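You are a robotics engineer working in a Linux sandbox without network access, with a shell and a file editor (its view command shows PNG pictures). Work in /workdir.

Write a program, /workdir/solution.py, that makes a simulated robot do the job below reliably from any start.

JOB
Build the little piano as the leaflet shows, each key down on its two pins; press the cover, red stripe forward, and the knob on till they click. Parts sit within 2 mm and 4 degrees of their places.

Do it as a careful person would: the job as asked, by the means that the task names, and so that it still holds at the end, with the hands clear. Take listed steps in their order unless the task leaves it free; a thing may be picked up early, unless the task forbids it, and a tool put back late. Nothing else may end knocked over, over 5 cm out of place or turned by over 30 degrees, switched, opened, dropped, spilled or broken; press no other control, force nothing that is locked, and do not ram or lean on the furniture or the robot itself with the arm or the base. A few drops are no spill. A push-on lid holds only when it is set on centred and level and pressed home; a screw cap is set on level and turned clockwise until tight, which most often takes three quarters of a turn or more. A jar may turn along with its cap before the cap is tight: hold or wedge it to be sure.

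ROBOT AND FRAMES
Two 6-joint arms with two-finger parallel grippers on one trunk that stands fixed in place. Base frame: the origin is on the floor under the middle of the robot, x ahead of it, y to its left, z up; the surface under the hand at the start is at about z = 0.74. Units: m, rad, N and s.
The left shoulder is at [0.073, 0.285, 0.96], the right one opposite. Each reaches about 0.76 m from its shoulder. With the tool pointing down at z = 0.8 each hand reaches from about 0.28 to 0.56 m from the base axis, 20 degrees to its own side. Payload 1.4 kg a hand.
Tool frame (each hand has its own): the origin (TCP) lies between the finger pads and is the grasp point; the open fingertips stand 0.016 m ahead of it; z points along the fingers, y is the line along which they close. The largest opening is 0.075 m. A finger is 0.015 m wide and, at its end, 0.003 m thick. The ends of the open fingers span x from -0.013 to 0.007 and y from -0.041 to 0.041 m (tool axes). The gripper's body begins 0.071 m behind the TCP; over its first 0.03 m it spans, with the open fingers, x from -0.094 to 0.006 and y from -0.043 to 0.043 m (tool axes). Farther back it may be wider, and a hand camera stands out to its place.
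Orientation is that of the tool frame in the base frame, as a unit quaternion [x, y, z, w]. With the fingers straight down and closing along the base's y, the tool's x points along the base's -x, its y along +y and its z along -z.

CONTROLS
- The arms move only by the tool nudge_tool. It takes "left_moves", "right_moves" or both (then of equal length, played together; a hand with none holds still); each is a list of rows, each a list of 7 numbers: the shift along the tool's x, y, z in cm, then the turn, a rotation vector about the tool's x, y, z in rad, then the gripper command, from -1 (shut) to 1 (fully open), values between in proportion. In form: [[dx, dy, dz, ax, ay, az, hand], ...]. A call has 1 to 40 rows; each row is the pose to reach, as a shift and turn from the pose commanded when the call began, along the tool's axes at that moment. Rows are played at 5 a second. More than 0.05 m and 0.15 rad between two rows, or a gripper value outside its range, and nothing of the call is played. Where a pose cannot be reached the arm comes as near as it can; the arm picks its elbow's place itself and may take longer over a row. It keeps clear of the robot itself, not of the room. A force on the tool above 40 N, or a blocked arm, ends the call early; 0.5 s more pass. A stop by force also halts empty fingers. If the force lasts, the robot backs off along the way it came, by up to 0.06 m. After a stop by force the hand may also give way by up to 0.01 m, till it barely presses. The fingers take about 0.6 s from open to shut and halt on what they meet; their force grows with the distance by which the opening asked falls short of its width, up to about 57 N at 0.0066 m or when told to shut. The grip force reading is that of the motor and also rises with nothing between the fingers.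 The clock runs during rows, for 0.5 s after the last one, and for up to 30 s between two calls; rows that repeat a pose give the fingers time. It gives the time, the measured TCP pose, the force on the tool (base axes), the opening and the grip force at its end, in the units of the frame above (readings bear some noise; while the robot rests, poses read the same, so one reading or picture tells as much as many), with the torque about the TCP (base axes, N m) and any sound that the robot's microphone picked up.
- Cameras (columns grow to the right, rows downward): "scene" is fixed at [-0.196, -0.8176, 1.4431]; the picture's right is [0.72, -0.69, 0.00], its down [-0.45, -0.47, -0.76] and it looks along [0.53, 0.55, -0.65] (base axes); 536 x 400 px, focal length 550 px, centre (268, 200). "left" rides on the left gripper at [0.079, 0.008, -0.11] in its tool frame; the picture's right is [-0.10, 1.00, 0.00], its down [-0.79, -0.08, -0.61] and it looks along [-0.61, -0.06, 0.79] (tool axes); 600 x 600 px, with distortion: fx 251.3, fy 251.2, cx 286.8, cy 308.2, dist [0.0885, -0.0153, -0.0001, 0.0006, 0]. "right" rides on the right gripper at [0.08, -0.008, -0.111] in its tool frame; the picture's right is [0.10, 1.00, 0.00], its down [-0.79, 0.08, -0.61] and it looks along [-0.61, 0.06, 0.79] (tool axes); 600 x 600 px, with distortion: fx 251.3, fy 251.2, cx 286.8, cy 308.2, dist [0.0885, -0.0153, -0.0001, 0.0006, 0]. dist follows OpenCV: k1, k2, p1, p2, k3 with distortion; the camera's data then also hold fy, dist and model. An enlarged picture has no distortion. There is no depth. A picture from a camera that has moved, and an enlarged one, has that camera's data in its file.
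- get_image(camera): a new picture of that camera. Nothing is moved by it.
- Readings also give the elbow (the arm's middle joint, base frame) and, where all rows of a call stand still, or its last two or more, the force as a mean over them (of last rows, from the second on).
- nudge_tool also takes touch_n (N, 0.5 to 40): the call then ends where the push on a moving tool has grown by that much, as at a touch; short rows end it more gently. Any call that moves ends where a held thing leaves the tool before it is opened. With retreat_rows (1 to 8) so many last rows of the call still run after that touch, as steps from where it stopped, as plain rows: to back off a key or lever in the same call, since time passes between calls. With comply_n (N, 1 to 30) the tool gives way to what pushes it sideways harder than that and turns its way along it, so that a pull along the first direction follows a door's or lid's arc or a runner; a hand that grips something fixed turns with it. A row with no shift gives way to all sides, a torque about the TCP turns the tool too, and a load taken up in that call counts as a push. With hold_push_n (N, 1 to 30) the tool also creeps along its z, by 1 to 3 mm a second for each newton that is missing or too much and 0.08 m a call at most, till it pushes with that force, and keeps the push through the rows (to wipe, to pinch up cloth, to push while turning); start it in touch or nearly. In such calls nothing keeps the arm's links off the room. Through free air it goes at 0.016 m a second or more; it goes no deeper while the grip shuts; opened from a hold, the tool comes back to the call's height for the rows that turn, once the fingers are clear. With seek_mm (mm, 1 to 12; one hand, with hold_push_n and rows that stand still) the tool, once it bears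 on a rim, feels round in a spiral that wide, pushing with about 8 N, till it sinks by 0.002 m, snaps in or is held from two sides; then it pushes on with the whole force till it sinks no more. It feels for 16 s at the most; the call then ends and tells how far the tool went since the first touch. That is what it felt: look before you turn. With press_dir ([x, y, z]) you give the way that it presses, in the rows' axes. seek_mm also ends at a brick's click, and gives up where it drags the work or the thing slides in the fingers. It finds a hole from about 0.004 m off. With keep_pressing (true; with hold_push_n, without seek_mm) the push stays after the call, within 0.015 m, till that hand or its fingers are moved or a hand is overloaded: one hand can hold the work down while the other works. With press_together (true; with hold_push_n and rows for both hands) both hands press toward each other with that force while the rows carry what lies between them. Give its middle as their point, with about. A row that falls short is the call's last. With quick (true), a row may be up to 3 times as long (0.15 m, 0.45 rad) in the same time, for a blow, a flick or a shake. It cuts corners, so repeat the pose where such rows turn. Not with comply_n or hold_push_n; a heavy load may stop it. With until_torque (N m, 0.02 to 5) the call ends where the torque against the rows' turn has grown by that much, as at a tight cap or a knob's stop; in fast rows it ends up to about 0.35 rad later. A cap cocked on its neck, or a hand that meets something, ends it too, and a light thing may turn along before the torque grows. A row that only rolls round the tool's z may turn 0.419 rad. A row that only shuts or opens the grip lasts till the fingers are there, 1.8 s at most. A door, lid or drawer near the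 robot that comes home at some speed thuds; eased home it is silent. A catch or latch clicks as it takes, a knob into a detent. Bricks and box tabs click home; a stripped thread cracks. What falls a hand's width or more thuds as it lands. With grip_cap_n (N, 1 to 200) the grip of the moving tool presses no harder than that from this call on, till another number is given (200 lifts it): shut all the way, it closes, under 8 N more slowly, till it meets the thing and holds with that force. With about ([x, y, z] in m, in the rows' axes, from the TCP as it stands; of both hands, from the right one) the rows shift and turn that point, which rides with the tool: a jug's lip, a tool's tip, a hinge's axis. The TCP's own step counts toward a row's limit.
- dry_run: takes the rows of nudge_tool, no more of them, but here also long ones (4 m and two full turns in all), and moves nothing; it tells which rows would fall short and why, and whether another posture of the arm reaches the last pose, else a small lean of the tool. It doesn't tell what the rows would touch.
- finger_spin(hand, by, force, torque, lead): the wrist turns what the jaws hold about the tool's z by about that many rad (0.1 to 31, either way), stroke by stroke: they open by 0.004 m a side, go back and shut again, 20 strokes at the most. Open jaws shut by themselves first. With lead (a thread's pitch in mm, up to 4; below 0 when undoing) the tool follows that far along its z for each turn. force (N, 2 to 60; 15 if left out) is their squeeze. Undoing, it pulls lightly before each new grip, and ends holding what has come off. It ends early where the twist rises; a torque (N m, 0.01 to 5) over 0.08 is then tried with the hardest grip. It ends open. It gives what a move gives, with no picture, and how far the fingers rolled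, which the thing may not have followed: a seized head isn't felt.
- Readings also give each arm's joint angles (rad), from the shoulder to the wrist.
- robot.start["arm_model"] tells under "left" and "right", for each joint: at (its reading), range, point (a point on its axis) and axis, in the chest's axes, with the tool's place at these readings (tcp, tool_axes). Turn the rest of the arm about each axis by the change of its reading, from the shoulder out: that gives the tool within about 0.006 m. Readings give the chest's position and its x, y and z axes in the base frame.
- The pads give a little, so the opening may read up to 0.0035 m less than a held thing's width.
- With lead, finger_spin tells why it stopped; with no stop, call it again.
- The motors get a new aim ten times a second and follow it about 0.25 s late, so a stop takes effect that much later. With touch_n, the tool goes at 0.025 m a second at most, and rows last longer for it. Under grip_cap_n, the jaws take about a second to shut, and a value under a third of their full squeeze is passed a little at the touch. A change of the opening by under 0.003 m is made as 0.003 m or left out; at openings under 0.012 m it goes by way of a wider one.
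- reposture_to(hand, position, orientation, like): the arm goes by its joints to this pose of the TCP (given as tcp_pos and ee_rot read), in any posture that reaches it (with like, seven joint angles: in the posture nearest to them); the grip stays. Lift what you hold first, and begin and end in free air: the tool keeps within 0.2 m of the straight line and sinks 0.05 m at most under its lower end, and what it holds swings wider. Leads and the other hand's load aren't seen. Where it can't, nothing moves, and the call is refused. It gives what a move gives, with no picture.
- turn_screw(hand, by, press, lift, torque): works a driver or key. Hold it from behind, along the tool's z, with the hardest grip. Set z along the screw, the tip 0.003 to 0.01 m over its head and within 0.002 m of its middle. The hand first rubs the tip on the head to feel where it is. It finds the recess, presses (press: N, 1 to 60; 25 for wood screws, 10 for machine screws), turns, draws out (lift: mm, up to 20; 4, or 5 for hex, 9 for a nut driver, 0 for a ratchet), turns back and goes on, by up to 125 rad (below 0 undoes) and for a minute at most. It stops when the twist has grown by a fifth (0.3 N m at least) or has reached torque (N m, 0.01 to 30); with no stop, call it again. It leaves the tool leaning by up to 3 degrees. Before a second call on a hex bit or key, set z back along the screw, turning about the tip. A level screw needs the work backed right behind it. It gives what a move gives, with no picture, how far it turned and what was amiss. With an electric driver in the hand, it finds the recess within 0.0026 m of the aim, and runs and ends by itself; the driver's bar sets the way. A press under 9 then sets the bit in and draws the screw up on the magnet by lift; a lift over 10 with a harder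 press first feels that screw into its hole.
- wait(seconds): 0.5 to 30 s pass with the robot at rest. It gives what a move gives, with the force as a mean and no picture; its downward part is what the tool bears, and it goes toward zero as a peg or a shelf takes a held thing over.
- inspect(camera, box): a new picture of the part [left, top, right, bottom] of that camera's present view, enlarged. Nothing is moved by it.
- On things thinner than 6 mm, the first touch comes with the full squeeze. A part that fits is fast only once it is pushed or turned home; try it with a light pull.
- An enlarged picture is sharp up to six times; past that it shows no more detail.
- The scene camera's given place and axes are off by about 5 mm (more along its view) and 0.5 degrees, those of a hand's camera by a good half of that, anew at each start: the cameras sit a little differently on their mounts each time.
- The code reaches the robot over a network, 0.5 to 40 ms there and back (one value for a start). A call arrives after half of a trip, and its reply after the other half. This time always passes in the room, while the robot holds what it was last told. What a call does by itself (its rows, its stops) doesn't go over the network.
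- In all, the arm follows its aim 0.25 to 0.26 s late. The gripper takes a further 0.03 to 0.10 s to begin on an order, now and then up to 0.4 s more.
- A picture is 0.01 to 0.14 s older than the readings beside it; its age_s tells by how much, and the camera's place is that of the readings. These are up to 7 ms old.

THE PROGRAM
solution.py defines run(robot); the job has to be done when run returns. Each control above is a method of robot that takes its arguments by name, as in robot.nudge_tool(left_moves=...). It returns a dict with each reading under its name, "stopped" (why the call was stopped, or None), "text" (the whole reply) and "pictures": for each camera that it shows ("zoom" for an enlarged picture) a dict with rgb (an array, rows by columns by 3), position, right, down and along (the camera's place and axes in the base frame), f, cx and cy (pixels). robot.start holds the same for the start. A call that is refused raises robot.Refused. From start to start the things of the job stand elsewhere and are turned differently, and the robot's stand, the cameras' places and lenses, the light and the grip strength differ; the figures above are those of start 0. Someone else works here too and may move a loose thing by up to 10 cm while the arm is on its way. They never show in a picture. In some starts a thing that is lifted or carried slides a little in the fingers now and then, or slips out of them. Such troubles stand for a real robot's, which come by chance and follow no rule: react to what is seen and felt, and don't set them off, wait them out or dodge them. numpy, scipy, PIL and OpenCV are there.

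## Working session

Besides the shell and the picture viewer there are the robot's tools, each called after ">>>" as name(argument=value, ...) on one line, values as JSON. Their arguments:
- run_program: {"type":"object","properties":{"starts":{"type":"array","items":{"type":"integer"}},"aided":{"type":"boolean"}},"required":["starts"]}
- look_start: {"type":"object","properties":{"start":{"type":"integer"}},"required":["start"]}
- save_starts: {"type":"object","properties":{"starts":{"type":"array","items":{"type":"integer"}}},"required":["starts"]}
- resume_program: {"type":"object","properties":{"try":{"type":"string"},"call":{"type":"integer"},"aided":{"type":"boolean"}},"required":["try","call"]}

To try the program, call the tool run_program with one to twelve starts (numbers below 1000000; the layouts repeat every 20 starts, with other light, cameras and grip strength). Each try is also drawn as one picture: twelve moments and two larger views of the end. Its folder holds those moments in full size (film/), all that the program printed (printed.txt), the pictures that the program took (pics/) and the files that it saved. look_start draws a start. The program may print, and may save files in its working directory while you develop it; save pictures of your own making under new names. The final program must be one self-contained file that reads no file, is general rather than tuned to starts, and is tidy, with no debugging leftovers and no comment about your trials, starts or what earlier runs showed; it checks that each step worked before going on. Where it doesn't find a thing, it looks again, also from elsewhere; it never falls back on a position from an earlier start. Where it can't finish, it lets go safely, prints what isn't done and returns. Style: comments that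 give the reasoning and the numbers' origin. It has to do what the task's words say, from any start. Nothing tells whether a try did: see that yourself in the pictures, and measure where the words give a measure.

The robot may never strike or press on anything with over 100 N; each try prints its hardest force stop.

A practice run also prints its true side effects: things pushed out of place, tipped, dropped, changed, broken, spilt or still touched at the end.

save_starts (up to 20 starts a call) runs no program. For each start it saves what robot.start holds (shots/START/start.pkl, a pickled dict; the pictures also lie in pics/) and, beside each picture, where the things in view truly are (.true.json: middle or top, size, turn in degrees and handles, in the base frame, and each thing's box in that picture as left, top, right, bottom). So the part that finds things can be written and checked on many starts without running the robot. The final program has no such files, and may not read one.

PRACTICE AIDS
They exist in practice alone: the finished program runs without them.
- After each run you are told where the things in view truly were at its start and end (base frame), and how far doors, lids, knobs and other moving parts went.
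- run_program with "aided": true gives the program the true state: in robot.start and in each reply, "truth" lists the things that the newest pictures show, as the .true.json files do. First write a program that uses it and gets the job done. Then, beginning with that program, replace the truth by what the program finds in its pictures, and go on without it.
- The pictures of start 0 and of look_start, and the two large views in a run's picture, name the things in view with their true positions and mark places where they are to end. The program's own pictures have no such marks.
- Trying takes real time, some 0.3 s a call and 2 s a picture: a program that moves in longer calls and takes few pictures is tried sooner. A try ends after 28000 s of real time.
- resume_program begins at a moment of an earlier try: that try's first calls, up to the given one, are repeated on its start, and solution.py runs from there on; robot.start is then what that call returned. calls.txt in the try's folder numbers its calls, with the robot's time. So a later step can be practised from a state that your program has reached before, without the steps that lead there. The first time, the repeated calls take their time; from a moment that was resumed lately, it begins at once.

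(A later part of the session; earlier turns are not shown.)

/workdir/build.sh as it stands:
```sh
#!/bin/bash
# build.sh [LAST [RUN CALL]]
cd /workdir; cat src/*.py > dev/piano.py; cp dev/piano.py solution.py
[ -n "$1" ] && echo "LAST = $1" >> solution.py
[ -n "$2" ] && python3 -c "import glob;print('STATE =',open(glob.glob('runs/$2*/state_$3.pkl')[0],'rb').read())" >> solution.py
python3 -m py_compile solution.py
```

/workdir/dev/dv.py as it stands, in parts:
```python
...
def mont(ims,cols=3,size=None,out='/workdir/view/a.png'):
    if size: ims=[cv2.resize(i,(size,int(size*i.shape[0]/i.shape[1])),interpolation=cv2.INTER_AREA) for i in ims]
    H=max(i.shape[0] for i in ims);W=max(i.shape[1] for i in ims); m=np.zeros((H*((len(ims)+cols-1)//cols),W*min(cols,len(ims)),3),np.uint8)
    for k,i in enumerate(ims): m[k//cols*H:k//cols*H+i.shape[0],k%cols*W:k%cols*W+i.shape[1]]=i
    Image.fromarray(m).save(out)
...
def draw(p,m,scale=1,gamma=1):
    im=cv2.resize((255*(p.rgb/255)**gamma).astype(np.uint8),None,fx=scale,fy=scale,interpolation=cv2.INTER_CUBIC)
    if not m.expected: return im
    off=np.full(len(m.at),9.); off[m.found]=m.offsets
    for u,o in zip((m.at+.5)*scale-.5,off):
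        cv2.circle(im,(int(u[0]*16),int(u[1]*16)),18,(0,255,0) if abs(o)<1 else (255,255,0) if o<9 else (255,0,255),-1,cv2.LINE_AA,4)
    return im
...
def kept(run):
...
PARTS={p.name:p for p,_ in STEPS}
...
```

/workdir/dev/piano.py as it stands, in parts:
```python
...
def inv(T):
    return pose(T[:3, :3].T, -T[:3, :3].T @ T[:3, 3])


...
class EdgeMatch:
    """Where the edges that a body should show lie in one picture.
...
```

```bash
cd /workdir; cat src/b_pic.py src/c_fit.py src/h_plan.py
```

```text
# ----------------------------------------------------------------------------------------
# Pictures
# ----------------------------------------------------------------------------------------

class Picture:
    """One picture with its lens. Points are given in the camera's frame."""

    def __init__(self, data):
        self.rgb = np.ascontiguousarray(data["rgb"][..., :3]).astype(np.float32)
        self.size = np.array(self.rgb.shape[1::-1])
        self.focal = np.array([data["f"], data.get("fy", data["f"])])
        self.centre = np.array([data["cx"], data["cy"]]) - 0.5    # pixels count from their middles
        self.dist = data.get("dist")
        self.scale = max(1., data["f"] / 251)       # its enlargement

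    def pixels(self, points):
        depth = np.maximum(points[..., 2], 1e-3)
        x, y = np.clip(points[..., 0] / depth, -2, 2), np.clip(points[..., 1] / depth, -2, 2)
        if self.dist is not None:
            k1, k2, p1, p2, k3 = self.dist
            r2 = np.minimum(x * x + y * y, 4)
            k = 1 + r2 * (k1 + r2 * (k2 + r2 * k3))
            x, y = (x * k + 2 * p1 * x * y + p2 * (r2 + 2 * x * x),
                    y * k + p1 * (r2 + 2 * y * y) + 2 * p2 * x * y)
        return np.stack([x, y], -1) * self.focal + self.centre

    def inside(self, pixels, margin):
        return ((pixels > margin) & (pixels < self.size - 1 - margin)).all(-1)

    def colours(self, pixels):
        pixels = pixels.astype(np.float32)
        return cv2.remap(self.rgb, pixels[..., 0], pixels[..., 1], cv2.INTER_LINEAR,
                         borderMode=cv2.BORDER_REPLICATE)


# ----------------------------------------------------------------------------------------
# Finding the pose of a known shape from its edges
# ----------------------------------------------------------------------------------------

# The things' usual colours in the hand cameras. Only the steps between them are looked for,
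# so the light may differ. FLOOR is whatever a thing lies on, and is read from the picture.
COLOURS = np.array([
    (0, 0, 0), (52, 78, 125), (140, 42, 46), (52, 115, 62), (215, 213, 205), (36, 34, 33),
    (205, 105, 45), (200, 62, 62), (40, 40, 40), (40, 38, 36), (40, 38, 36),
    (175, 72, 70), (198, 127, 82), (214, 190, 75), (88, 143, 92), (82, 156, 168), (74, 93, 166),
    (126, 78, 161)], float)
FLOOR, BLUE, FELT, BOARD, WHITE, BLACK, ORANGE, STRIPE, GRIPPER, CAP, GLOSS, NOTE = range(12)
SIDE_SHADE = 0.6            # upright faces get about this share of the light
# Brightness and two colour differences; brightness counts half, since shadows change it too.
OPPONENT = np.array([[0.29, 0.29, 0.29], [0.71, -0.71, 0], [0.41, 0.41, -0.82]]).T


def tone(rgb):
    return np.log(rgb + 12) @ OPPONENT


def tint(rgb):
    """The colour differences alone, in which a lamp's white reflection does not show."""
    return rgb @ (OPPONENT * [0, 0.025, 0.025])


def box(x0, x1, y0, y1, z0, z1):
    return np.array([(x, y, z) for x in (x0, x1) for y in (y0, y1) for z in (z0, z1)], float)


def drum(x, y, radius, z0, z1, sides=12):
    """An upright prism whose sides touch the circle."""
    angles, r = np.arange(sides) * 2 * math.pi / sides, radius / math.cos(math.pi / sides)
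    return np.array([(x + r * math.cos(a), y + r * math.sin(a), z) for a in angles for z in (z0, z1)])


class Shape:
    """A thing made of convex solids, with points spread along their edges."""

    def __init__(self, step):
        self.step, self.solids, self.edges = step, [], np.zeros((0, 10))

    def add(self, corners, colour, rounded=0., edges="all"):
        """Adds the hull of corners, grown by rounded. edges: "all", "top" or "none"."""
        hull = ConvexHull(corners)
        normals = [hull.equations[:, :3]]
        top = corners[:, 2].max() - 1e-6
        rows = [self.edges]
        for i, neighbours in enumerate(hull.neighbors):
            for k, j in enumerate(neighbours):
                n1, n2 = hull.equations[i, :3], hull.equations[j, :3]
                if j < i or n1 @ n2 > 0.9999:
                    continue
                a, b = corners[np.delete(hull.simplices[i], k)]
                if rounded:
                    normals.append([unit(n1 + n2)])
                if edges == "all" or edges == "top" and min(a[2], b[2]) > top:
                    length = np.linalg.norm(b - a)      # short edges tell much, so they get more points
                    count = max(1, round(length / self.step), min(10, round(2 * length / self.step)))
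                    rows.append([[*(a + (b - a) * t), *unit(b - a), *unit(n1 + n2), rounded]
                                 for t in (np.arange(count) + 0.5) / count])
        normals = np.unique(np.vstack(normals).round(6), axis=0)
        paints = 2 * colour + ((normals[:, 2] < 0.5) & (not rounded) & (edges == "all"))
        reach = (corners @ normals.T).max(0) + rounded
        self.solids.append((corners + rounded * np.sign(corners - corners.mean(0)), normals, reach, paints))
        self.edges = np.vstack(rows)
        return self

    @property
    def corners(self):
        return np.vstack([solid[0] for solid in self.solids])


def merged(body):
    """One shape for the search, from a list of (shape, shift)."""
    whole = Shape(1.)
    whole.solids = [(corners + P[:3, 3], normals, reach + normals @ P[:3, 3], paints)
                    for shape, P in body for corners, normals, reach, paints in shape.solids]
    return whole


def cast(scene, points):
    """Depth and paint of what the camera sees towards each point; scene: (shape, pose) pairs."""
    rays = points / points[:, 2:]
    u, v = rays[:, 0].copy(), rays[:, 1].copy()
    depth, paint = np.full(len(rays), 1e9), np.full(len(rays), 2 * FLOOR)
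    for shape, T in scene:
        eye = inv(T)[:3, 3]
        for corners, normals, reach, paints in shape.solids:
            c = apply(T, corners)
            if c[:, 2].max() < 1:
                continue
            i = np.arange(len(rays))
            if c[:, 2].min() > 1:
                c = c[:, :2] / c[:, 2:]
                low, high = c.min(0), c.max(0)
                i = i[(u > low[0]) & (u < high[0]) & (v > low[1]) & (v < high[1])]
                if not len(i):
                    continue
            slope = rays[i] @ (T[:3, :3] @ normals.T) + 1e-12
            t = (reach - normals @ eye) / slope
            entries = np.where(slope < 0, t, -1e9)
            entry = entries.max(1)
            hit = (entry < np.where(slope > 0, t, 1e9).min(1)) & (entry > 0) & (entry < depth[i])
            depth[i[hit]], paint[i[hit]] = entry[hit], paints[entries[hit].argmax(1)]
    return depth, paint


class EdgeMatch:
    """Where the edges that a body should show lie in one picture.

    body is a list of (shape, pose in the body) and T its pose in the camera; others are the
    things around it. Each edge is looked for up to reach pixels to either side.
    """

    def __init__(self, picture, body, T, others, reach):
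        placed = [(shape, T @ P) for shape, P in body]
        X, along, out, radius = (np.vstack(column) for column in zip(*[
            (apply(P, s.edges[:, :3]), s.edges[:, 3:6] @ P[:3, :3].T, s.edges[:, 6:9] @ P[:3, :3].T,
             s.edges[:, 9:]) for s, P in placed]))
        across = unit(np.cross(along, X))
        across *= np.where((across * out).sum(1) < 0, -1, 1)[:, None]
        X = X + radius * across             # the outline of a rounded edge
        i = np.flatnonzero((X[:, 2] > 25) & picture.inside(picture.pixels(X), 8))

        # An edge counts if nothing hides it and each of its sides shows one paint for 3 pixels.
        pixel = X[i, 2:] / picture.focal[0]
        near, far = np.maximum(1.2 * pixel, 0.4) * across[i], np.maximum(3 * pixel, 0.8) * across[i]
        depth, paint = cast(placed + others, np.vstack([X[i] + d for d in (0, -near, near, -far, far)]))
        paint = paint.reshape(5, -1)
        clean = ((depth[:len(i)] > X[i, 2] - 1.5 - 2 * radius[i, 0]) & (paint[1] != paint[2])
                 & (paint[1] == paint[3]) & (paint[2] == paint[4]))
        i, inner, outer = i[clean], paint[1, clean], paint[2, clean]
        self.expected, self.index, self.facing, self.found = 0, i[:0], np.zeros((0, 2)), np.zeros(0, bool)
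        self.rows, self.offsets, self.points = np.zeros((0, 6)), np.zeros(0), np.zeros((0, 3))
        if len(i) < 3:
            return
        X, along, across = X[i], along[i], across[i]
        at = picture.pixels(X)
        tangent = picture.pixels(X + along) - at
        normal = unit(tangent[:, ::-1] * [-1, 1])
        gain = ((picture.pixels(X + 0.2 * across) - at) * normal).sum(1) / 0.2      # pixels per mm
        normal, gain = normal * np.sign(gain)[:, None], np.abs(gain)
        tangent = unit(tangent) * np.clip(0.4 * np.linalg.norm(tangent, axis=1), 0.5, 2)[:, None]
        steps = np.arange(-int(reach) - 5., int(reach) + 6)
        line = at[:, None] + normal[:, None] * steps[:, None]
        profile = sum(picture.colours(line + k * tangent[:, None]) for k in (-2, -1, 0, 1, 2)) / 5

        tones, t = tone(np.stack([COLOURS, SIDE_SHADE * COLOURS], 1).reshape(-1, 3)), tone(profile)
        wanted = tones[inner] - tones[outer]
        glossy = np.isin([inner // 2, outer // 2], (GLOSS, CAP))
        on_floor = outer == 2 * FLOOR
        if on_floor.any():
            floor = t[:, -2:].mean(1)
            floor[np.linalg.norm(tones[inner] - floor, axis=1) < 0.3] = np.median(floor[on_floor], axis=0)
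            wanted[on_floor] = (tones[inner] - floor)[on_floor]
            # A sharp's faces mirror lamps and floor and may be of any grey: its outline is where
            # the floor's colour ends.
            outline = on_floor & glossy[0]
            unlike = np.linalg.norm((t - floor[:, None])[outline], axis=2, keepdims=True)
            t[outline], wanted[outline] = np.tanh(unlike / 0.4) * [0.4, 0, 0], (0.4, 0, 0)
        contrast = np.linalg.norm(wanted, axis=1)

        seen = (t[:, :-4] + t[:, 1:-3] - t[:, 3:-1] - t[:, 4:]) / 2
        strength = (seen * unit(wanted)[:, None]).sum(2)
        # Any step will do at its other edges, but they lie so close that the search has to be narrow.
        shiny = (glossy.all(0) | np.isin([inner, outer], (2 * GLOSS, 2 * CAP)).any(0)) & ~on_floor
        strength[shiny], contrast[shiny] = np.linalg.norm(seen[shiny], axis=2), 0.7 * (reach < 3.5 * picture.scale ** 0.7)
        peak = (strength[:, 3:-3] >= strength[:, 2:-4]) & (strength[:, 3:-3] >= strength[:, 4:-2])
        likeness = np.maximum(strength / (np.linalg.norm(seen, axis=2) + 1e-6), 0)
        merit = (np.minimum(strength / (0.5 * contrast[:, None] + 1e-6), 1) * likeness ** 2)[:, 3:-3] * peak
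        best = (merit * (1 - 0.4 * (steps[5:-5] / (reach + 1)) ** 2)).argmax(1)
        n = np.arange(len(i))
        usable = contrast > 0.3
        found = usable & (merit[n, best] > 0.3)
        # A fold may not show at all, nor a key's shaded or mirroring side against a tray.
        faint = (inner // 2 == outer // 2) | glossy.all(0) | np.isin(inner, (2 * WHITE + 1, 2 * GLOSS + 1))
        usable &= found | ~faint

        # To a fraction of a pixel: the middle of the slope between the two colours.
        window = profile[n[:, None], best[:, None] + np.arange(2, 9)]
        level = (window * (window[:, :2].sum(1) - window[:, -2:].sum(1))[:, None]).sum(2)
        slope = np.maximum(level[:, :-1] - level[:, 1:], 0) ** 2
        offsets = steps[5:-5][best] + slope @ np.arange(-2.5, 3) / (slope.sum(1) + 1e-9)

        points, across = apply(inv(T), X), across @ T[:3, :3]
        self.rows = (gain[:, None] * np.hstack([across, np.cross(points, across)]))[found]
        self.offsets, self.points, self.index = offsets[found], points[found], i[found]
        self.facing = unit(across[usable, :2]) ** 2
        self.expected, self.at, self.normal, self.found = usable.sum(), at[usable], normal[usable], found[usable]


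class Fit:
    """The pose in the camera at which a body's edges fit the pictures best.

    guess is where it is thought to be; spread tells how well (mm along and rad about the body's
    axes, at the point pivot). The search narrows by the steps of reaches, given in pixels of
    the plain view.
    """

    def __init__(self, pictures, body, guess, spread, others, reaches, pivot=(0, 0, 0), start=None):
        centre = shift(*pivot)
        body = [(shape, inv(centre) @ P) for shape, P in body]
        prior = np.diag(1 / np.array(spread, float) ** 2)
        guess = guess @ centre
        T = guess if start is None else start @ centre
        for reach in reaches:
            self.matches = [EdgeMatch(p, body, T, others, reach * p.scale ** min(1, 0.3 + reach / 8))
                            for p in pictures]
            reach *= max(p.scale for p in pictures) ** min(1, 0.3 + reach / 8)
            rows = np.vstack([m.rows for m in self.matches])
            offsets = np.concatenate([m.offsets for m in self.matches])
            pull, move = prior @ untwist(inv(T) @ guess), np.zeros(6)
            # Errors along an edge go together, so that a point is worth about one pixel.
            for scale in np.geomspace(reach, max(0.45, reach / 6), 6):
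                weights = 1 / (1 + ((offsets - rows @ move) / scale) ** 2) ** 2 / max(1., reach / 3) ** 2
                information = rows.T @ (rows * weights[:, None]) + prior
                move = np.linalg.solve(information, rows.T @ (weights * offsets) + pull)
            T = T @ twist(move)
        self.pose, self.covariance = T @ inv(centre), np.linalg.inv(information)
        # A long thing fits along its sides wherever it is slid, so the score is the share of
        # edge points met among those across x or among those across y, whichever is less.
        facing = np.vstack([m.facing for m in self.matches])
        met = np.concatenate([m.found for m in self.matches])
        met[met] = np.abs(offsets - rows @ move) < np.maximum(1.2, 0.35 * np.linalg.norm(rows[:, :3], axis=1))
        self.shares = facing[met].sum(0) / (facing.sum(0) + 4)
        self.score, self.support = self.shares.min(), (facing[met].sum(0) * self.shares)


class Pattern:
    """How a shape looks from above on a plain floor, to be searched for at every turn."""

    def __init__(self, shape, cell, turns, span=2 * math.pi, border=9., look=tone):
        self.look = look
        low, high = shape.corners.min(0), shape.corners.max(0)
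        self.middle, self.size, self.cell = (low + high) / 2, (high - low) / 2, cell
        self.yaws = np.arange(turns) * span / turns
        n = math.ceil((np.linalg.norm((high - low)[:2]) / 2 + border) / cell)
        grid = np.stack(np.meshgrid(*[np.arange(-n, n + 1.) * cell] * 2, [0]), -1).reshape(-1, 3)
        colours = COLOURS.copy()
        colours[FLOOR] = (135, 128, 98)
        self.kernels = []
        for yaw in self.yaws:
            T = turn(x=math.pi) @ shift(z=-5000) @ turn(z=yaw) @ shift(*-self.middle)
            paint = cast([(shape, T)], grid * [1, -1, 1] + [0, 0, 5000])[1].reshape(2 * n + 1, -1)
            disc = cv2.getStructuringElement(cv2.MORPH_ELLIPSE, (2 * round(border / cell) + 1,) * 2)
            mask = cv2.dilate((paint > 1).astype(np.float32), disc)
            look = cv2.GaussianBlur(self.look(colours[paint // 2]).astype(np.float32), (0, 0), 1.)
            look = (look - look[mask > 0].mean(0)) * mask[..., None]
            self.kernels.append((mask, look / np.linalg.norm(look)))

    def search(self, picture, camera, blockers, centre, radius, count, least):
        """The best places within radius of the floor's point centre, by normalised correlation.

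        Gives (score, pose) pairs, in the frame in which camera and centre are given.
        """
        extent = radius + self.cell * (len(self.kernels[0][0]) // 2)
        ticks = np.arange(-extent, extent, self.cell)
        world = np.stack(np.meshgrid(ticks, ticks, [self.middle[2]]), -1)[:, :, 0] + centre
        points = apply(inv(camera), world)
        pixels = picture.pixels(points)
        seen = (points[..., 2] > 40) & picture.inside(pixels, 1)
        seen[seen] = cast(blockers, points[seen])[1] == 2 * FLOOR
        if seen.sum() < 100:
            return []
        look = self.look(picture.colours(pixels)).astype(np.float32)
        look[~seen] = np.median(look[seen], axis=0)
        look = cv2.GaussianBlur(look - look[seen].mean(0), (0, 0), 0.8)
        stack = np.dstack([look, (look ** 2).sum(2)])
        scores = []
        for mask, kernel in self.kernels:
            sums = cv2.filter2D(stack, -1, mask, borderType=cv2.BORDER_CONSTANT)
            energy = sums[..., 3] - (sums[..., :3] ** 2).sum(2) / mask.sum()
            product = sum(cv2.filter2D(look[..., c], -1, kernel[..., c], borderType=cv2.BORDER_CONSTANT)
                          for c in range(3))
            scores.append(product / np.sqrt(np.maximum(energy, 0) + 0.01 * mask.sum()))
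        best, which = np.max(scores, axis=0), np.argmax(scores, axis=0)
        best[~seen | (np.hypot(ticks, ticks[:, None]) > radius)] = 0
        places = []
        while len(places) < count and best.max() > least:
            at = np.unravel_index(best.argmax(), best.shape)
            T = flat(*world[at], self.yaws[which[at]]) @ shift(*-self.middle)
            places.append((best[at], T))
            local = apply(inv(T), world) - self.middle
            best[(np.abs(local[..., :2]) < np.maximum(0.8 * self.size[:2], 11)).all(2)] = 0
        return places


# ----------------------------------------------------------------------------------------
# Choosing grasps, and a place for the bed
# ----------------------------------------------------------------------------------------

FINGERTIP = 16.
HOVER = 55.                 # from this far above a grasp the camera sees the whole part
PITCHES = np.array([0, 10, -10, 20, -20, 28]) * DEG
SLANTS = np.array([0, 6, -6, 11, -11, 16, -16]) * DEG
REGRASP_COST = 4.
# Corners of the hand's bulk in the tool frame: fingers' backs, body and camera.
BULK = np.array([(x, side * y, z) for x, y, z in ((-60, 50, -60), (6, 50, -60), (-94, 43, -71), (105, 30, -100))
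                 for side in (-1, 1)])


def grasp_pose(hold, heading, pitch, slant=0.):
    """The tool's pose with its fingertips at hold. Pitch leans it along heading, slant across."""
    return flat(*hold, heading) @ turn(x=slant) @ turn(y=math.pi - pitch) @ shift(z=-FINGERTIP)


def grasp_on(part, backward, pitch, slant=0.):
    """The fingers close across the part, and the camera rides over one end of it.

    A key is put in with the camera over its front. The cover is held off its middle, which
    brings its near end into the picture.
    """
    heading = math.atan2(part.long_axis[1], part.long_axis[0]) + math.pi * backward
    hold = part.hold - (18 * part.long_axis * (-1) ** backward if part is COVER else 0)
    return grasp_pose(hold, heading, pitch, slant)


class Way:
    """A way to pick a part up."""

    def __init__(self, cost, arm, seen, backward, pitch, slant, spin):
        self.cost, self.arm, self.seen, self.spin = cost, arm, seen, spin
        self.grasp = grasp_on(seen.part, backward, pitch)
        self.approach = grasp_on(seen.part, backward, pitch, slant)
        self.kind = arm, backward, pitch
        self.note = '%s back%d pitch%d slant%d cost%.1f' % (arm.side, backward, round(pitch / DEG), round(slant / DEG), cost)  #D

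    @property
    def pick(self):
        """The tool's pose. The knob has no front, so its own turn is left out."""
        T = self.seen.pose
        return (flat(*T[:3, 3], self.spin) if self.seen.part.round else T) @ self.approach


class Planner(Bench):
    def strain(self, arm, T):
        """A cost for working at T and just above it; infinite if that is out of reach."""
        # The leaflet stands behind the farthest things, and leans back by a quarter of its height.
        bulk = apply(T, BULK)
        if (bulk[:, 0] > self.far + 0.25 * (bulk[:, 2] - LEVEL)).any():
            return math.inf
        margin = arm.margin(T)
        if margin > 0.1:
            margin = min(margin, arm.margin(shift(z=HOVER) @ T) + 0.1)
        return max(0., 0.8 - margin) ** 2 * 2 if margin > 0.1 else math.inf

    def ways_to_pick(self, seen, any_end=False):
        part, ways = seen.part, []
        for arm in self.arms:
            if np.linalg.norm((seen.middle - arm.base)[:2]) > 720:
                continue
            bearing = math.atan2(*(seen.middle - arm.base)[1::-1])
            for backward in (0, 1) if any_end or part is COVER else (0,):
                for pitch in PITCHES:
                    options = []
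                    for slant in SLANTS:
                        way = Way((pitch / 0.3) ** 2 + (slant / 0.2) ** 2, arm, seen, backward, pitch, slant, bearing - 90 * DEG)
                        if all(way.cost < other.cost for other in options):
                            way.cost += self.strain(arm, way.pick)
                            options.append(way)
                    ways += [way for way in sorted(options, key=lambda way: way.cost)[:1] if way.cost < math.inf]
        return sorted(ways, key=lambda way: way.cost)

    def best_way(self, ways, target):
        """The cheapest of ways that also reaches target with the part, as (cost, way)."""
        best = math.inf, None
        for way in ways:
            if way.cost >= best[0]:
                break
            cost = way.cost + self.strain(way.arm, target @ way.grasp)
            if cost < best[0]:
                best = cost, way
        return best

    def placeable(self, part, target):
        return any(self.strain(arm, target @ grasp_on(part, backward, pitch)) < math.inf
                   for pitch in PITCHES for arm in self.arms for backward in range(1 + (part is COVER)))

    def finger_room(self, seen):
        """The gap beside a part where it is gripped, up to 30 mm."""
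        part, gaps = seen.part, [30.]
        across = np.abs(np.cross(part.long_axis, (0, 0, 1)))
        for other in self.loose:
            if other is not seen and other.views > 1:
                points = apply(inv(seen.pose) @ other.pose, other.part.outline) - part.hold
                gaps += list(np.abs(points[np.abs(points @ part.long_axis) < 35] @ across) - part.width / 2)
        return min(gaps)

    def spots(self, seen):
        """Places on the trays' floors where a part could be set down, 18 mm clear of all else."""
        part = seen.part
        taken = cKDTree(np.vstack([other.outline for other in self.loose if other is not seen and other.views > 1]
                                  + [apply(self.bed, BED_OUTLINE)[:, :2]]))
        for floor in self.floors:
            xs, ys = (np.arange(low + 10, high, 25) for low, high in zip(floor.min_bound, floor.max_bound))
            for x, y, yaw in product(xs, ys, np.arange(1 if part.round else 12) * 30 * DEG):
                spot = Sighting(part, flat(x, y, LEVEL, yaw) @ shift(-part.middle[0], -part.middle[1]), 1.)
                points = spot.outline
                if ((points @ floor.equations[:, :2].T + floor.equations[:, 2]).max() < 5
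                        and taken.query(points)[0].min() > 18):
                    yield spot

    def best_detour(self, seen, target):
        """For a part that no grasp brings to target: a way to pick it up, and a spot from which one does."""
        ways, best = self.ways_to_pick(seen, any_end=True), (math.inf, None, None)
        for spot in self.spots(seen):
            cost, way = self.best_way(ways, spot.pose)
            cost += 0.002 * np.linalg.norm(spot.middle - seen.middle)
            if cost < best[0]:
                best = min(best, (cost + self.best_way(self.ways_to_pick(spot), target)[0], way, spot),
                           key=lambda option: option[0])
        return best[1:]

    def crowding(self, bed):
        """How far the bed at this pose would push into the trays, which end 20 mm beyond the parts."""
        points = apply(inv(bed), np.vstack([apply(seen.pose, seen.part.outline) for seen in self.loose if seen.views > 1]))
        gaps = np.maximum(BED.corners.min(0) - points, points - BED.corners.max(0))[:, :2].max(1)
        return max(0., 22 - gaps.min())

    def bed_costs(self, steps):
        """A function that tells how hard steps would be with the bed at a given pose."""
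        spare = {part: self.sightings(part) for part, _ in steps}
        picks = [(part, seat, self.ways_to_pick(spare[part].pop(0))) for part, seat in steps]

        def cost(bed):
            total = 0.
            for part, seat, ways in picks:
                direct = self.best_way(ways, bed @ seat)[0]
                total += direct if direct < math.inf else REGRASP_COST if self.placeable(part, bed @ seat) else 100
            return total
        return cost

    def best_bed_pose(self, cost):
        """Where to put the bed: facing the robot, and no nearer to the table's edge than things lie now."""
        middle = apply(self.bed, BED_MIDDLE)
        options = []
        for yaw in np.arange(-120, -59, 10) * DEG:
            nearest = self.near - apply(turn(z=yaw), BED.corners - BED_MIDDLE)[:, 0].min() + 10
            for x in np.arange(max(nearest, 280), max(nearest, middle[0]) + 20, 30):
                for y in middle[1] + np.array([0, -20, 20, -40, 40]):
                    T = flat(x, y, self.bed[2, 3], yaw) @ shift(*-BED_MIDDLE)
                    effort = 0.1 * self.crowding(T) + 0.003 * np.linalg.norm(middle[:2] - (x, y)) + (yaw + 90 * DEG) ** 2
                    options.append((effort, T))
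        best = math.inf, None
        for effort, T in sorted(options, key=lambda option: option[0]):
            if effort < min(best[0], 4):
                best = min(best, (effort + cost(T), T), key=lambda option: option[0])
        return best
```

```bash
cd /workdir; ./build.sh && echo ok
```

```text
ok
```

>>> run_program(starts=[28])

```text
start 28: the program ran to its end; ended at 715 s after 508 calls; force stops 0; side effects: none; picture: runs/026_start28/film.png
truly, at the start (base frame, m): key bed middle [0.405, 0.003, 0.765], turned -17.0 degrees; c note key middle [0.32, 0.288, 0.752], turned -1.0 degrees; sharp key middle [0.417, -0.207, 0.758], turned -87.0 degrees; d note key middle [0.528, 0.288, 0.752], turned 1.0 degrees; sharp key middle [0.418, -0.253, 0.758], turned -90.0 degrees; e note key middle [0.268, 0.288, 0.752], turned 1.0 degrees; f note key middle [0.424, 0.288, 0.752], turned 2.0 degrees; sharp key middle [0.418, -0.299, 0.758], turned -89.0 degrees; g note key middle [0.372, 0.288, 0.752], turned 0.0 degrees; sharp key middle [0.419, -0.345, 0.758], turned -91.0 degrees; a note key middle [0.476, 0.288, 0.752], turned -1.0 degrees; sharp key middle [0.419, -0.391, 0.758], turned -88.0 degrees; b note key middle [0.27, -0.281, 0.752], turned 180.0 degrees; top c note key middle [0.322, -0.28, 0.752], turned -178.0 degrees; key cover middle [0.531, -0.298, 0.754], turned -89.0 degrees; volume knob middle [0.398, 0.413, 0.753], turned -90.0 degrees
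truly, at the end (base frame, m): key bed middle [0.349, -0.016, 0.765], turned -89.0 degrees; c note key middle [0.342, 0.05, 0.767], turned -89.0 degrees; sharp key middle [0.368, -0.056, 0.773], turned -89.0 degrees; d note key middle [0.342, 0.027, 0.767], turned -89.0 degrees; sharp key middle [0.417, -0.253, 0.758], turned -90.0 degrees; e note key middle [0.342, 0.003, 0.767], turned -89.0 degrees; f note key middle [0.343, -0.02, 0.767], turned -90.0 degrees; sharp key middle [0.367, 0.013, 0.773], turned -89.0 degrees; g note key middle [0.343, -0.044, 0.767], turned -90.0 degrees; sharp key middle [0.367, 0.041, 0.773], turned -89.0 degrees; a note key middle [0.343, -0.068, 0.767], turned -90.0 degrees; sharp key middle [0.368, -0.029, 0.773], turned -90.0 degrees; b note key middle [0.344, -0.091, 0.767], turned -89.0 degrees; top c note key middle [0.344, -0.114, 0.767], turned -89.0 degrees; key cover middle [0.531, -0.298, 0.754], turned -89.0 degrees; volume knob middle [0.398, 0.413, 0.753], turned -90.0 degrees
not seated
```

```bash
cd /workdir/runs/026_start28; grep -v "land\|   bed \[[6-9]" log.txt | cut -c1-200 | tail -110
```

```text
 266    width 11.30 [   0.     1.5   19.7 -122.   122.    10.7]
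 272    held [75.6 84.7] [112.7  50.8] [-0.1  0.3  0.5  0.5  0.6  0.3]
 272   holes [-1.9  2.7 55.2  0.8  2.8 52. ]
 275    held [85.7 89.8] [134.1  63.4] [ 0.1 -0.3 -0.3 -0.6 -0.1 -0.2]
 275   holes [-0.6  0.1 23.7 -1.3  0.1 25.6]
 281    held [89.7 94.1] [155.5  59.8] [-0.1 -0.   0.  -0.   0.1 -0.1]
 281   holes [ 0.5 -0.4 25.3  0.  -0.4 24.9]
 283    glide 0.00 [ 1.  -1.   0.6  0.5 -1.   0.7] [0.7, 0.4, 2.9]
 285    held [96.9 92.5] [188.5  78.2] [ 0.1 -0.   0.   0.  -0.3 -0. ]
 285   holes [ 0.4 -0.2  1.2  0.3 -0.2  0.5]
 287   seated [95.5 92.2] [0.4 0.  0.1 0.2 0.  0.1]
 287 CHECKPOINT 300 B
 287 pick B right back0 pitch0 slant0 cost0.0 room 20.00
 291    again 0.93 1.00 [ 0.9 -1.1 -0.9  0.1 -0.3  0.2] 739.38
 293    closer 0.93 [ 0.2  0.3  0.2 -0.1 -0.1 -0.3]
 294    at pick [-1.6  0.6 -1. ]
 295    width 11.30 [   0.     4.4   20.   127.2 -127.2    0.2]
 300    held [77.7 78.1] [107.9  39.1] [ 0.1 -0.4  0.8 -0.2 -0.   0.2]
 300   holes [ 3.3  1.4 51.8  0.4  1.6 50.5]
 303    held [88.1 78.8] [143.6  41. ] [-0.  -0.   0.1 -0.1 -0.   0.1]
 303   holes [-1.1 -0.2 25.7 -0.1 -0.2 25.4]
 308    held [88.7 78.8] [145.4  41. ] [ 0.  0.  0.  0. -0.  0.]
 308   holes [ 0.3  0.3 24.4  0.1  0.3 24.7]
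 310    glide 0.00 [0.4 1.2 0.8 0.6 1.2 0.6] [0.1, 0.6, 1.0]
 312    held [96.4 88.6] [194.1  58.1] [-0.   0.  -0.1  0.1 -0.   0. ]
 312   holes [-0.1  0.6  0.9  0.4  0.6  0.7]
 315   seated [98. 87.] [ 0.1  0.6  0.1  0.3  0.6 -0.1]
 315 CHECKPOINT 331 top C
 315 pick top C right back0 pitch0 slant0 cost0.0 room 14.30
 318    again 0.92 1.00 [ 0.6 -0.2 -0.5  0.4 -0.2 -0.3] 739.56
 320    closer 0.92 [-0.  -0.7 -0.3 -0.1 -0.   0.1]
 321    at pick [-1.2  1.7 -0.7]
 322    width 21.30 [   0.     3.3   24.8  127.2 -127.2    0.1]
 328    held [77.2 74.2] [88.7 32. ] [ 0.1 -1.4  0.4 -0.3 -0.   0. ]
 328   holes [ 4.7  0.8 48.7  2.1  0.8 47.5]
 331    held [90.4 75. ] [119.2  31.6] [ 0.  -0.   0.1 -0.  -0.  -0. ]
 331   holes [-1.8 -1.2 26.4 -0.8 -1.2 26.4]
 334    held [90.2 75. ] [116.3  31.6] [ 0. -0.  0. -0.  0.  0.]
 334   holes [ 0.1 -0.3 24.9  0.2 -0.3 25.1]
 335    glide 12.09 [-0.3  0.3 12.  -0.2  0.3 12.1] [-1.0, 0.6, 0.8]
 336    held [96.7 92.6] [135.2  48.3] [-0.   0.  -0.   0.1  0.1  0. ]
 336   holes [-0.1  0.4 11.9 -0.   0.4 11.8]
 340   seated [96.4 86.4] [-0.2  0.6  0.2 -0.1  0.7 -0.6]
 340 CHECKPOINT 359 sharp
 341 pick sharp right back0 pitch0 slant0 cost0.0 room 20.00
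 344    again 0.81 0.67 [-2.6  2.5  0.1  0.9  0.   0.4] 741.23
 346    closer 0.86 [ 0.2 -0.1 -0.2 -0.1 -0.2 -0.1]
 347    at pick [-0.1 -1.   0.3]
 348    width 11.60 [   0.    13.8   26.3 -127.1  127.1    0.3]
 353    held [92.6 87.3] [221.7  52.8] [ 0.  -0.   1.5 -0.8  0.1 -0. ]
 353    moved [90.5 87.4] [211.2  52.2] [ 0.1 -0.4  2.6 -1.6 -0.1 -0. ]
 353   holes [ 50.4 -20.7  48.9  52.  -20.7  49.7]
 358   holes [ 1.9  0.5 24.2  1.3  0.5 24.6]
 361   holes [-0.2 -0.1 24.1 -0.2 -0.1 24. ]
 363    glide 7.85 [-0.6  0.   8.7 -0.4  0.   8.5] [-0.1, 1.6, 0.9]
 364   holes [-0.2 -0.1  8.8 -0.2 -0.1  8.6]
 367   seated [73.4 72.1] [ 1.1 -0.2 -0.4  1.5 -0.2  0.3]
 367 CHECKPOINT 388 sharp
 367 pick sharp right back0 pitch0 slant0 cost0.0 room 20.00
 370    again 0.86 0.50 [-4.   1.6  1.2 -0.6  0.9  0.5] 746.46
 372    closer 0.92 [ 0.8 -0.8 -0.9 -0.2 -0.5 -0.3]
 373    at pick [-0.7 -2.   0.6]
 374    width 11.30 [   0.    13.2   26.6 -127.2  127.2    0.1]
 379    held [76.9 78.4] [134.6  32. ] [-0.4  2.   0.8 -2.3  0.1 -0.2]
 380    moved [77.4 75.7] [129.9  23.6] [ -0.    2.6   0.9 -15.7   0.1   0.5]
 380   holes [ 19.  -20.2  49.6  20.6 -20.2  52.5]
 383   holes [ 1.  -0.5 25.1  0.9 -0.5 25. ]
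 387   holes [-0.1  0.3 25.3  0.   0.3 25. ]
 389    glide 6.75 [-0.4 -0.  19.3 -0.2 -0.  19.4] [-0.5, 0.0, 7.4]
 390   holes [-0.5 -0.1 19.6 -0.2 -0.1 19.7]
 394    held [77.5 67.7] [114.1  17.5] [ 0.4  2.  -1.4  3.3  0.4  0.5]
 395    moved [82.4 85.1] [169.6  49.6] [ 0.8  2.4 -2.9  4.6 -1.1  0.4]
 395   holes [ 24.  -25.1  35.9  25.  -25.   31.8]
 398   holes [-0.9  0.4 25.9 -0.4  0.4 25.3]
 401   holes [ 0.1 -0.2 25.4 -0.  -0.2 25.1]
 403    glide 4.45 [-0.2 -0.8  5.3  0.1 -0.8  5.4] [0.8, 0.5, 1.8]
 404   holes [ 0.3 -0.7  5.3  0.7 -0.7  5.3]
 408   seated [67.2 82.2] [-0.  -0.2  0.2  0.1 -0.2  1.4]
 408 CHECKPOINT 432 sharp
 408 pick sharp right back0 pitch0 slant0 cost0.0 room 20.00
 411    again 0.68 0.49 [-2.6  2.6  1.5  0.   0.2  0.8] 742.90
 412    closer 0.83 [ 0.6 -0.7 -0.3 -0.2  0.  -0.4]
 413    at pick [-0.4 -0.6 -0.4]
 413    width 11.30 [   0.    13.6   25.6  127.3 -127.3    0. ]
 418    held [92.1 88.1] [217.   51.6] [ 0.2 -0.4  0.7 -0.3 -0.3  0.2]
 419    moved [91.  86.2] [211.6  48.7] [ 0.3 -0.6  1.3 -0.7 -0.4  0.2]
 419   holes [-19.2 -24.3  51.1 -17.2 -24.3  51. ]
 422   holes [-1.3 -0.3 25.1 -1.4 -0.3 25. ]
 427   holes [-0.1  0.2 25.3  0.1  0.2 25.1]
 428    glide 7.75 [0.  0.1 7.6 0.3 0.1 7.5] [0.0, 0.0, 0.6]
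 430   holes [-0.  -0.1  7.6  0.3 -0.1  7.5]
 434   seated [77.6 65.4] [ 1.4 -0.2  0.3  1.  -0.2  1.7]
 434 CHECKPOINT 462 sharp
 434 pick sharp right back0 pitch0 slant0 cost0.0 room 20.00
 436    again 0.78 0.35 [-5.5  3.3 -0.  -0.3 -0.6  0.5] 745.64
 438    closer 0.81 [ 0.  -0.4 -0.8  0.   0.3 -0.1]
 439    at pick [-0.2  0.6 -0.2]
 439    width 11.30 [   0.    13.9   25.8  127.2 -127.2    0.2]
 443    held [90.  82.2] [208.7  46.1] [ 0.1  3.3 -0.9 -1.4 -0.1 -0. ]
 444    moved [90.4 84.6] [211.6  47.4] [-0.   3.5 -1.9 -0.7  0.3 -0. ]
 444   holes [-48.2 -18.7  47.4 -46.  -18.6  48.5]
 447   holes [ 0.7 -0.9 25.8  0.4 -0.9 26. ]
 450   holes [-0.   0.1 25.  -0.   0.1 24.9]
 452    glide 5.92 [-0.2 -0.5  5.9 -0.1 -0.5  6.2] [-0.3, 0.1, 1.3]
 453   holes [ 0.1 -0.3  6.2  0.1 -0.3  6.5]
 457   seated [73.8 50.8] [ 1.4 -0.7  1.1  1.3 -0.6  2.3]
 462    pushed False [[1.  0.5 0.2]]
 465   seated [77.3 86.6] [ 1.2 -2.2 -8.2  1.3 -1.8 -0.1]
 470    pushed False [[-1.2  0.5  0.4]]
 472   seated [85.6 77.8] [ 1.4 -1.5 -5.7  1.3 -1.3  0.6]
```

View /workdir/runs/026_start28/film.png

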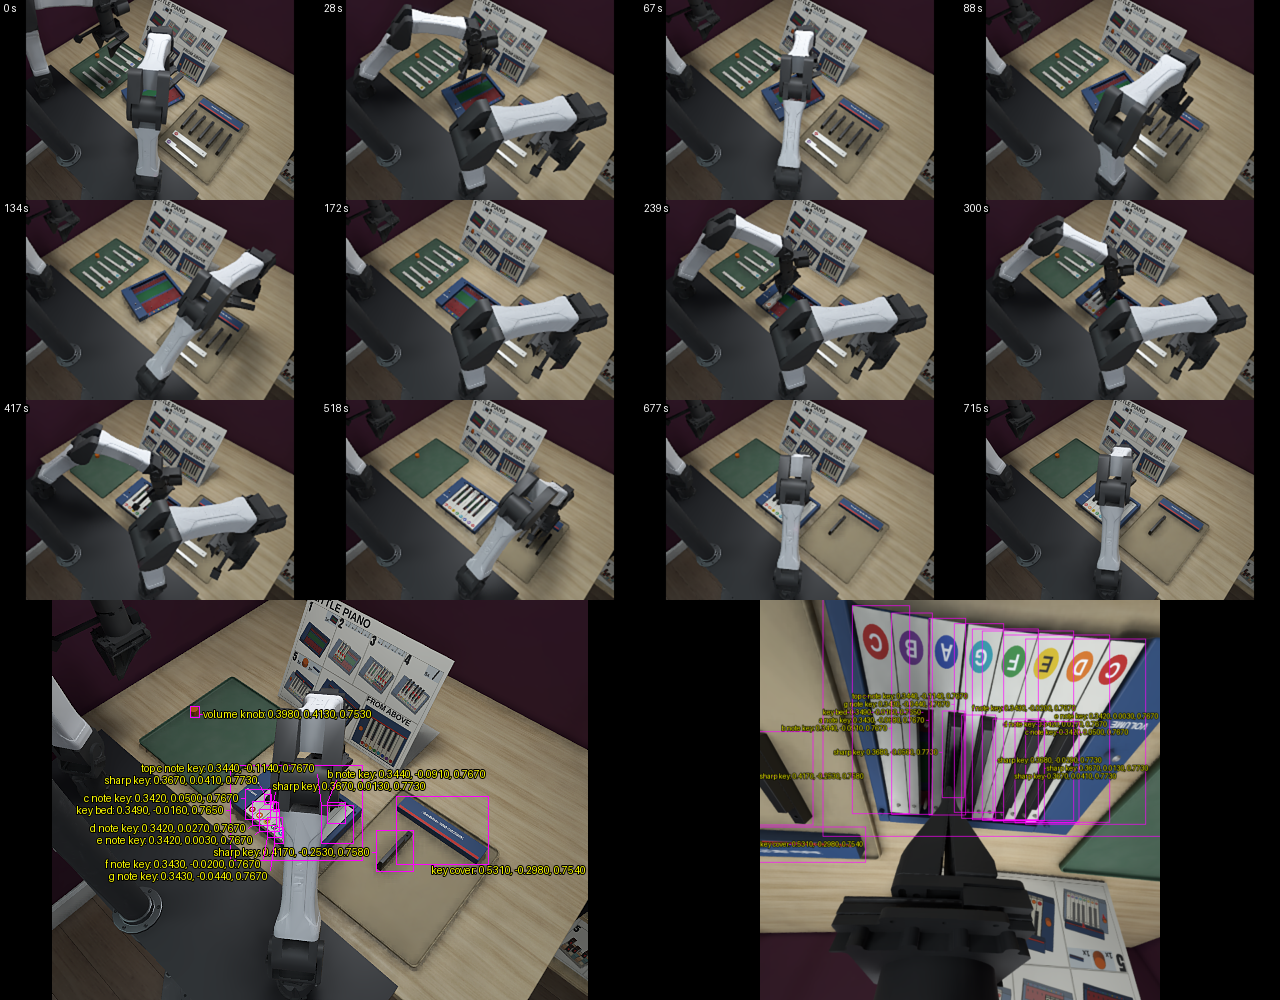

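```bash
cd /workdir/dev; cat dv.py; cat t27.py; cat ed.py
```

```text
from piano import *
import pickle,glob,json,time,sys
from PIL import Image
np.set_printoptions(precision=2,suppress=True,linewidth=200)
def show(T): v=untwist(T); return np.r_[v[:3],np.degrees(v[3:])]
def rect(p,T,xr,yr,res=0.2,grid=10,gamma=1):
    X,Y=np.meshgrid(np.arange(xr[0],xr[1],res),np.arange(yr[1],yr[0],-res))
    uv=p.pixels(apply(T,np.stack([X,Y,X*0],-1))).astype(np.float32)
    im=np.clip(cv2.remap(p.rgb,uv[...,0],uv[...,1],cv2.INTER_CUBIC),0,255); im=(255*(im/255.)**gamma).astype(np.uint8)
    if grid:
        for x in np.arange(np.ceil(xr[0]/grid),xr[1]/grid)*grid:
            u=int(round((x-xr[0])/res)); im[::4,u:u+1]=(255,255,255); cv2.putText(im,'%g'%x,(u-10,10),0,0.36,(255,255,0),1)
        for y in np.arange(np.ceil(yr[0]/grid),yr[1]/grid)*grid:
            v=int(round((yr[1]-y)/res)); im[v:v+1,::4]=(255,255,255); cv2.putText(im,'%g'%y,(0,v+3),0,0.36,(255,255,0),1)
    return im
def mont(ims,cols=3,size=None,out='/workdir/view/a.png'):
    if size: ims=[cv2.resize(i,(size,int(size*i.shape[0]/i.shape[1])),interpolation=cv2.INTER_AREA) for i in ims]
    H=max(i.shape[0] for i in ims);W=max(i.shape[1] for i in ims); m=np.zeros((H*((len(ims)+cols-1)//cols),W*min(cols,len(ims)),3),np.uint8)
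    for k,i in enumerate(ims): m[k//cols*H:k//cols*H+i.shape[0],k%cols*W:k%cols*W+i.shape[1]]=i
    Image.fromarray(m).save(out)
def logs(pat='/workdir/runs/01[56]_*'):
    for d in sorted(glob.glob(pat)):
        start,log,tr=pickle.load(open(d+'/log.pkl','rb')); yield d.split('/')[-1],type('R',(),dict(start=start)),log,tr
def loadpic(path):
    p=json.load(open(path[:-4]+'.json')); p['rgb']=np.array(Image.open(path).convert('RGB')); P=Picture(p)
    U,_,V=np.linalg.svd(np.array([p['right'],p['down'],p['along']]).T); P.T=pose(U@V,np.array(p['position'])*1000); return P
def draw(p,m,scale=1,gamma=1):
    im=cv2.resize((255*(p.rgb/255)**gamma).astype(np.uint8),None,fx=scale,fy=scale,interpolation=cv2.INTER_CUBIC)
    if not m.expected: return im
    off=np.full(len(m.at),9.); off[m.found]=m.offsets
    for u,o in zip((m.at+.5)*scale-.5,off):
        cv2.circle(im,(int(u[0]*16),int(u[1]*16)),18,(0,255,0) if abs(o)<1 else (255,255,0) if o<9 else (255,0,255),-1,cv2.LINE_AA,4)
    return im
def truth_pose(t,origin=(0,0,0)):
    return flat(t['centre'][0]*1000,t['centre'][1]*1000,t['foot_top_z'][0]*1000,np.radians(t['yaw']))@shift(*origin)
from scipy.spatial import cKDTree
def edges_of(body):
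    return np.vstack([np.hstack([apply(P,s.edges[:,:3]),s.edges[:,9:],np.abs(s.edges[:,3:6]@P[:3,:3].T)]) for s,P in body])
def ba(build,P,free,obs,reaches,sig=3.,verbose=True):
    """obs: dict(items=[(pic,arg)],pose,guess,spread,pivot,others(arg,T)). build(P,arg)->body"""
    P0=dict(P); P=dict(P)
    for reach in reaches:
        cache={}
        def get(arg):
            if arg not in cache:
                b=build(P,arg); E=edges_of(b); D=[]
                for k in free:
                    E2=edges_of(build({**P,k:P[k]+1e-3},arg)); d,j=cKDTree(E2).query(E); D.append(np.where(d[:,None]<0.02,(E2[j]-E)[:,:4]/1e-3,0))
                cache[arg]=b,np.stack(D,-1) if D else np.zeros((len(E),4,0))
            return cache[arg]
        data=[]
        for o in obs:
            c=shift(*o.get('pivot',(0,0,0))); A=[];B=[];r=[]; o['ms']=[]
            for p,arg in o['items']:
                b,D=get(arg); m=EdgeMatch(p,[(s,inv(c)@T) for s,T in b],o['pose']@c,o['others'](arg,o['pose']) if 'others' in o else [],reach); o['ms'].append(m)
                A.append(m.rows); r.append(m.offsets); B.append(np.einsum('ni,nik->nk',m.rows[:,:3],D[m.index,:3])+np.linalg.norm(m.rows[:,:3],axis=1)[:,None]*D[m.index,3])
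            pr=np.diag(1/np.array(o['spread'],float)**2)
            data.append([np.vstack(A),np.vstack(B),np.concatenate(r),pr,pr@untwist(inv(o['pose']@c)@o['guess']@c),np.zeros(6),c])
        dq=np.zeros(len(free))
        for scale in np.geomspace(reach,max(0.5,reach/5),5):
            H=np.eye(len(free))/sig**2; g=np.array([P0[k]-P[k] for k in free])/sig**2; back=[]
            for A,B,r,pr,pull,mv,c in data:
                w=1/(1+((r-A@mv-B@dq)/scale)**2)**2/max(1,reach/3)**2/2; I=np.linalg.inv(A.T@(A*w[:,None])+pr); K=B.T@(A*w[:,None]); u=I@(A.T@(w*r)+pull)
                H+=B.T@(B*w[:,None])-K@I@K.T; g+=B.T@(w*r)-K@u; back.append((u,I@K.T))
            dq=np.linalg.solve(H,g) if len(free) else dq
            for d,(u,V) in zip(data,back): d[5]=u-V@dq
        res=[]
        for o,(A,B,r,pr,pull,mv,c) in zip(obs,data):
            o['pose']=o['pose']@c@twist(mv)@inv(c); e=r-A@mv-B@dq; res.append(e); o['score']=(np.abs(e)<1).sum()/(sum(m.expected for m in o['ms'])+1)
        for k,x in zip(free,dq): P[k]+=x
        if verbose: print(reach,'n',sum(map(len,res)),'med',np.median(np.abs(np.concatenate(res))).round(3),'score',np.mean([o['score'] for o in obs]).round(2))
    if len(free): print(', '.join('%s=%.2f(%.2f)'%(k,P[k],s) for k,s in zip(free,np.sqrt(np.diag(np.linalg.inv(H))))))
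    return P
def kept(run):
    out=[]
    for tag,cam,mount,width,ps,*a in pickle.load(open(glob.glob('/workdir/runs/%s*/kept.pkl'%run)[0],'rb')):
        if tag=='tau': continue
        P=[]
        for d in ps:
            p=Picture.__new__(Picture); p.__dict__.update(d); p.rgb=cv2.imdecode(d['rgb'],1).astype(np.float32); P.append(p)
        v=View.__new__(View); v.camera=cam; v.mount=mount; v.width=width; v.picture=P[0]; v.hand=[(s,inv(mount)@T) for s,T in gripper(width)]
        yield (tag,v,P,*a)
PARTS={p.name:p for p,_ in STEPS}
def state(run,call):
    return restore(Worker,Counted(None),open(glob.glob('/workdir/runs/%s*/state_%d.pkl'%(run,call))[0],'rb').read())
from dv import *
ims=[]
for k in kept(sys.argv[1]):
    if k[0] in('held','examine') and k[3]==sys.argv[2]:
        tag,v,P,name,guess,T,sc=k; p=P[-1]; print(tag,show(T),sc)
        ims.append(draw(p,EdgeMatch(p,PARTS[name].body,inv(v.camera)@T,v.hand,5),gamma=.7))
    if k[0]=='bed': b=k[5]
print(show(b))
mont([ims[int(i)] for i in sys.argv[3:]],3,560)
def sub(f,a,b,n=1):
    f='/workdir/src/'+f; s=open(f).read(); assert a in s,(f,a); open(f,'w').write(s.replace(a,b,n))
def between(f,a,b,new):
    f='/workdir/src/'+f; s=open(f).read(); i=s.index(a); j=s.index(b,i) if b else len(s); open(f,'w').write(s[:i]+new+s[j:])
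```

```bash
cd /workdir/dev; cat > t31.py <<'E'
from dv import *
ims=[];n=0
for k in kept(sys.argv[1]):
    if k[0] in sys.argv[2].split(',') and k[3]==sys.argv[3]:
        tag,v,P,name,guess,T,sc=k; p=P[-1]; print(n,tag,np.round(sc,2),end=' | '); n+=1
        ims.append(draw(p,EdgeMatch(p,PARTS[name].body,inv(v.camera)@T,v.hand,5),gamma=.7))
mont([ims[int(i)] for i in sys.argv[4:]],3,520)
E
python3 t31.py 026 held,seated sharp 0 2 3 7 8 9
```

```text
0 held 0.87 | 1 seated 0.72 | 2 held 0.77 | 3 held 0.68 | 4 seated 0.67 | 5 held 0.88 | 6 seated 0.65 | 7 held 0.82 | 8 seated 0.51 | 9 seated 0.77 | 10 seated 0.78 | 
```

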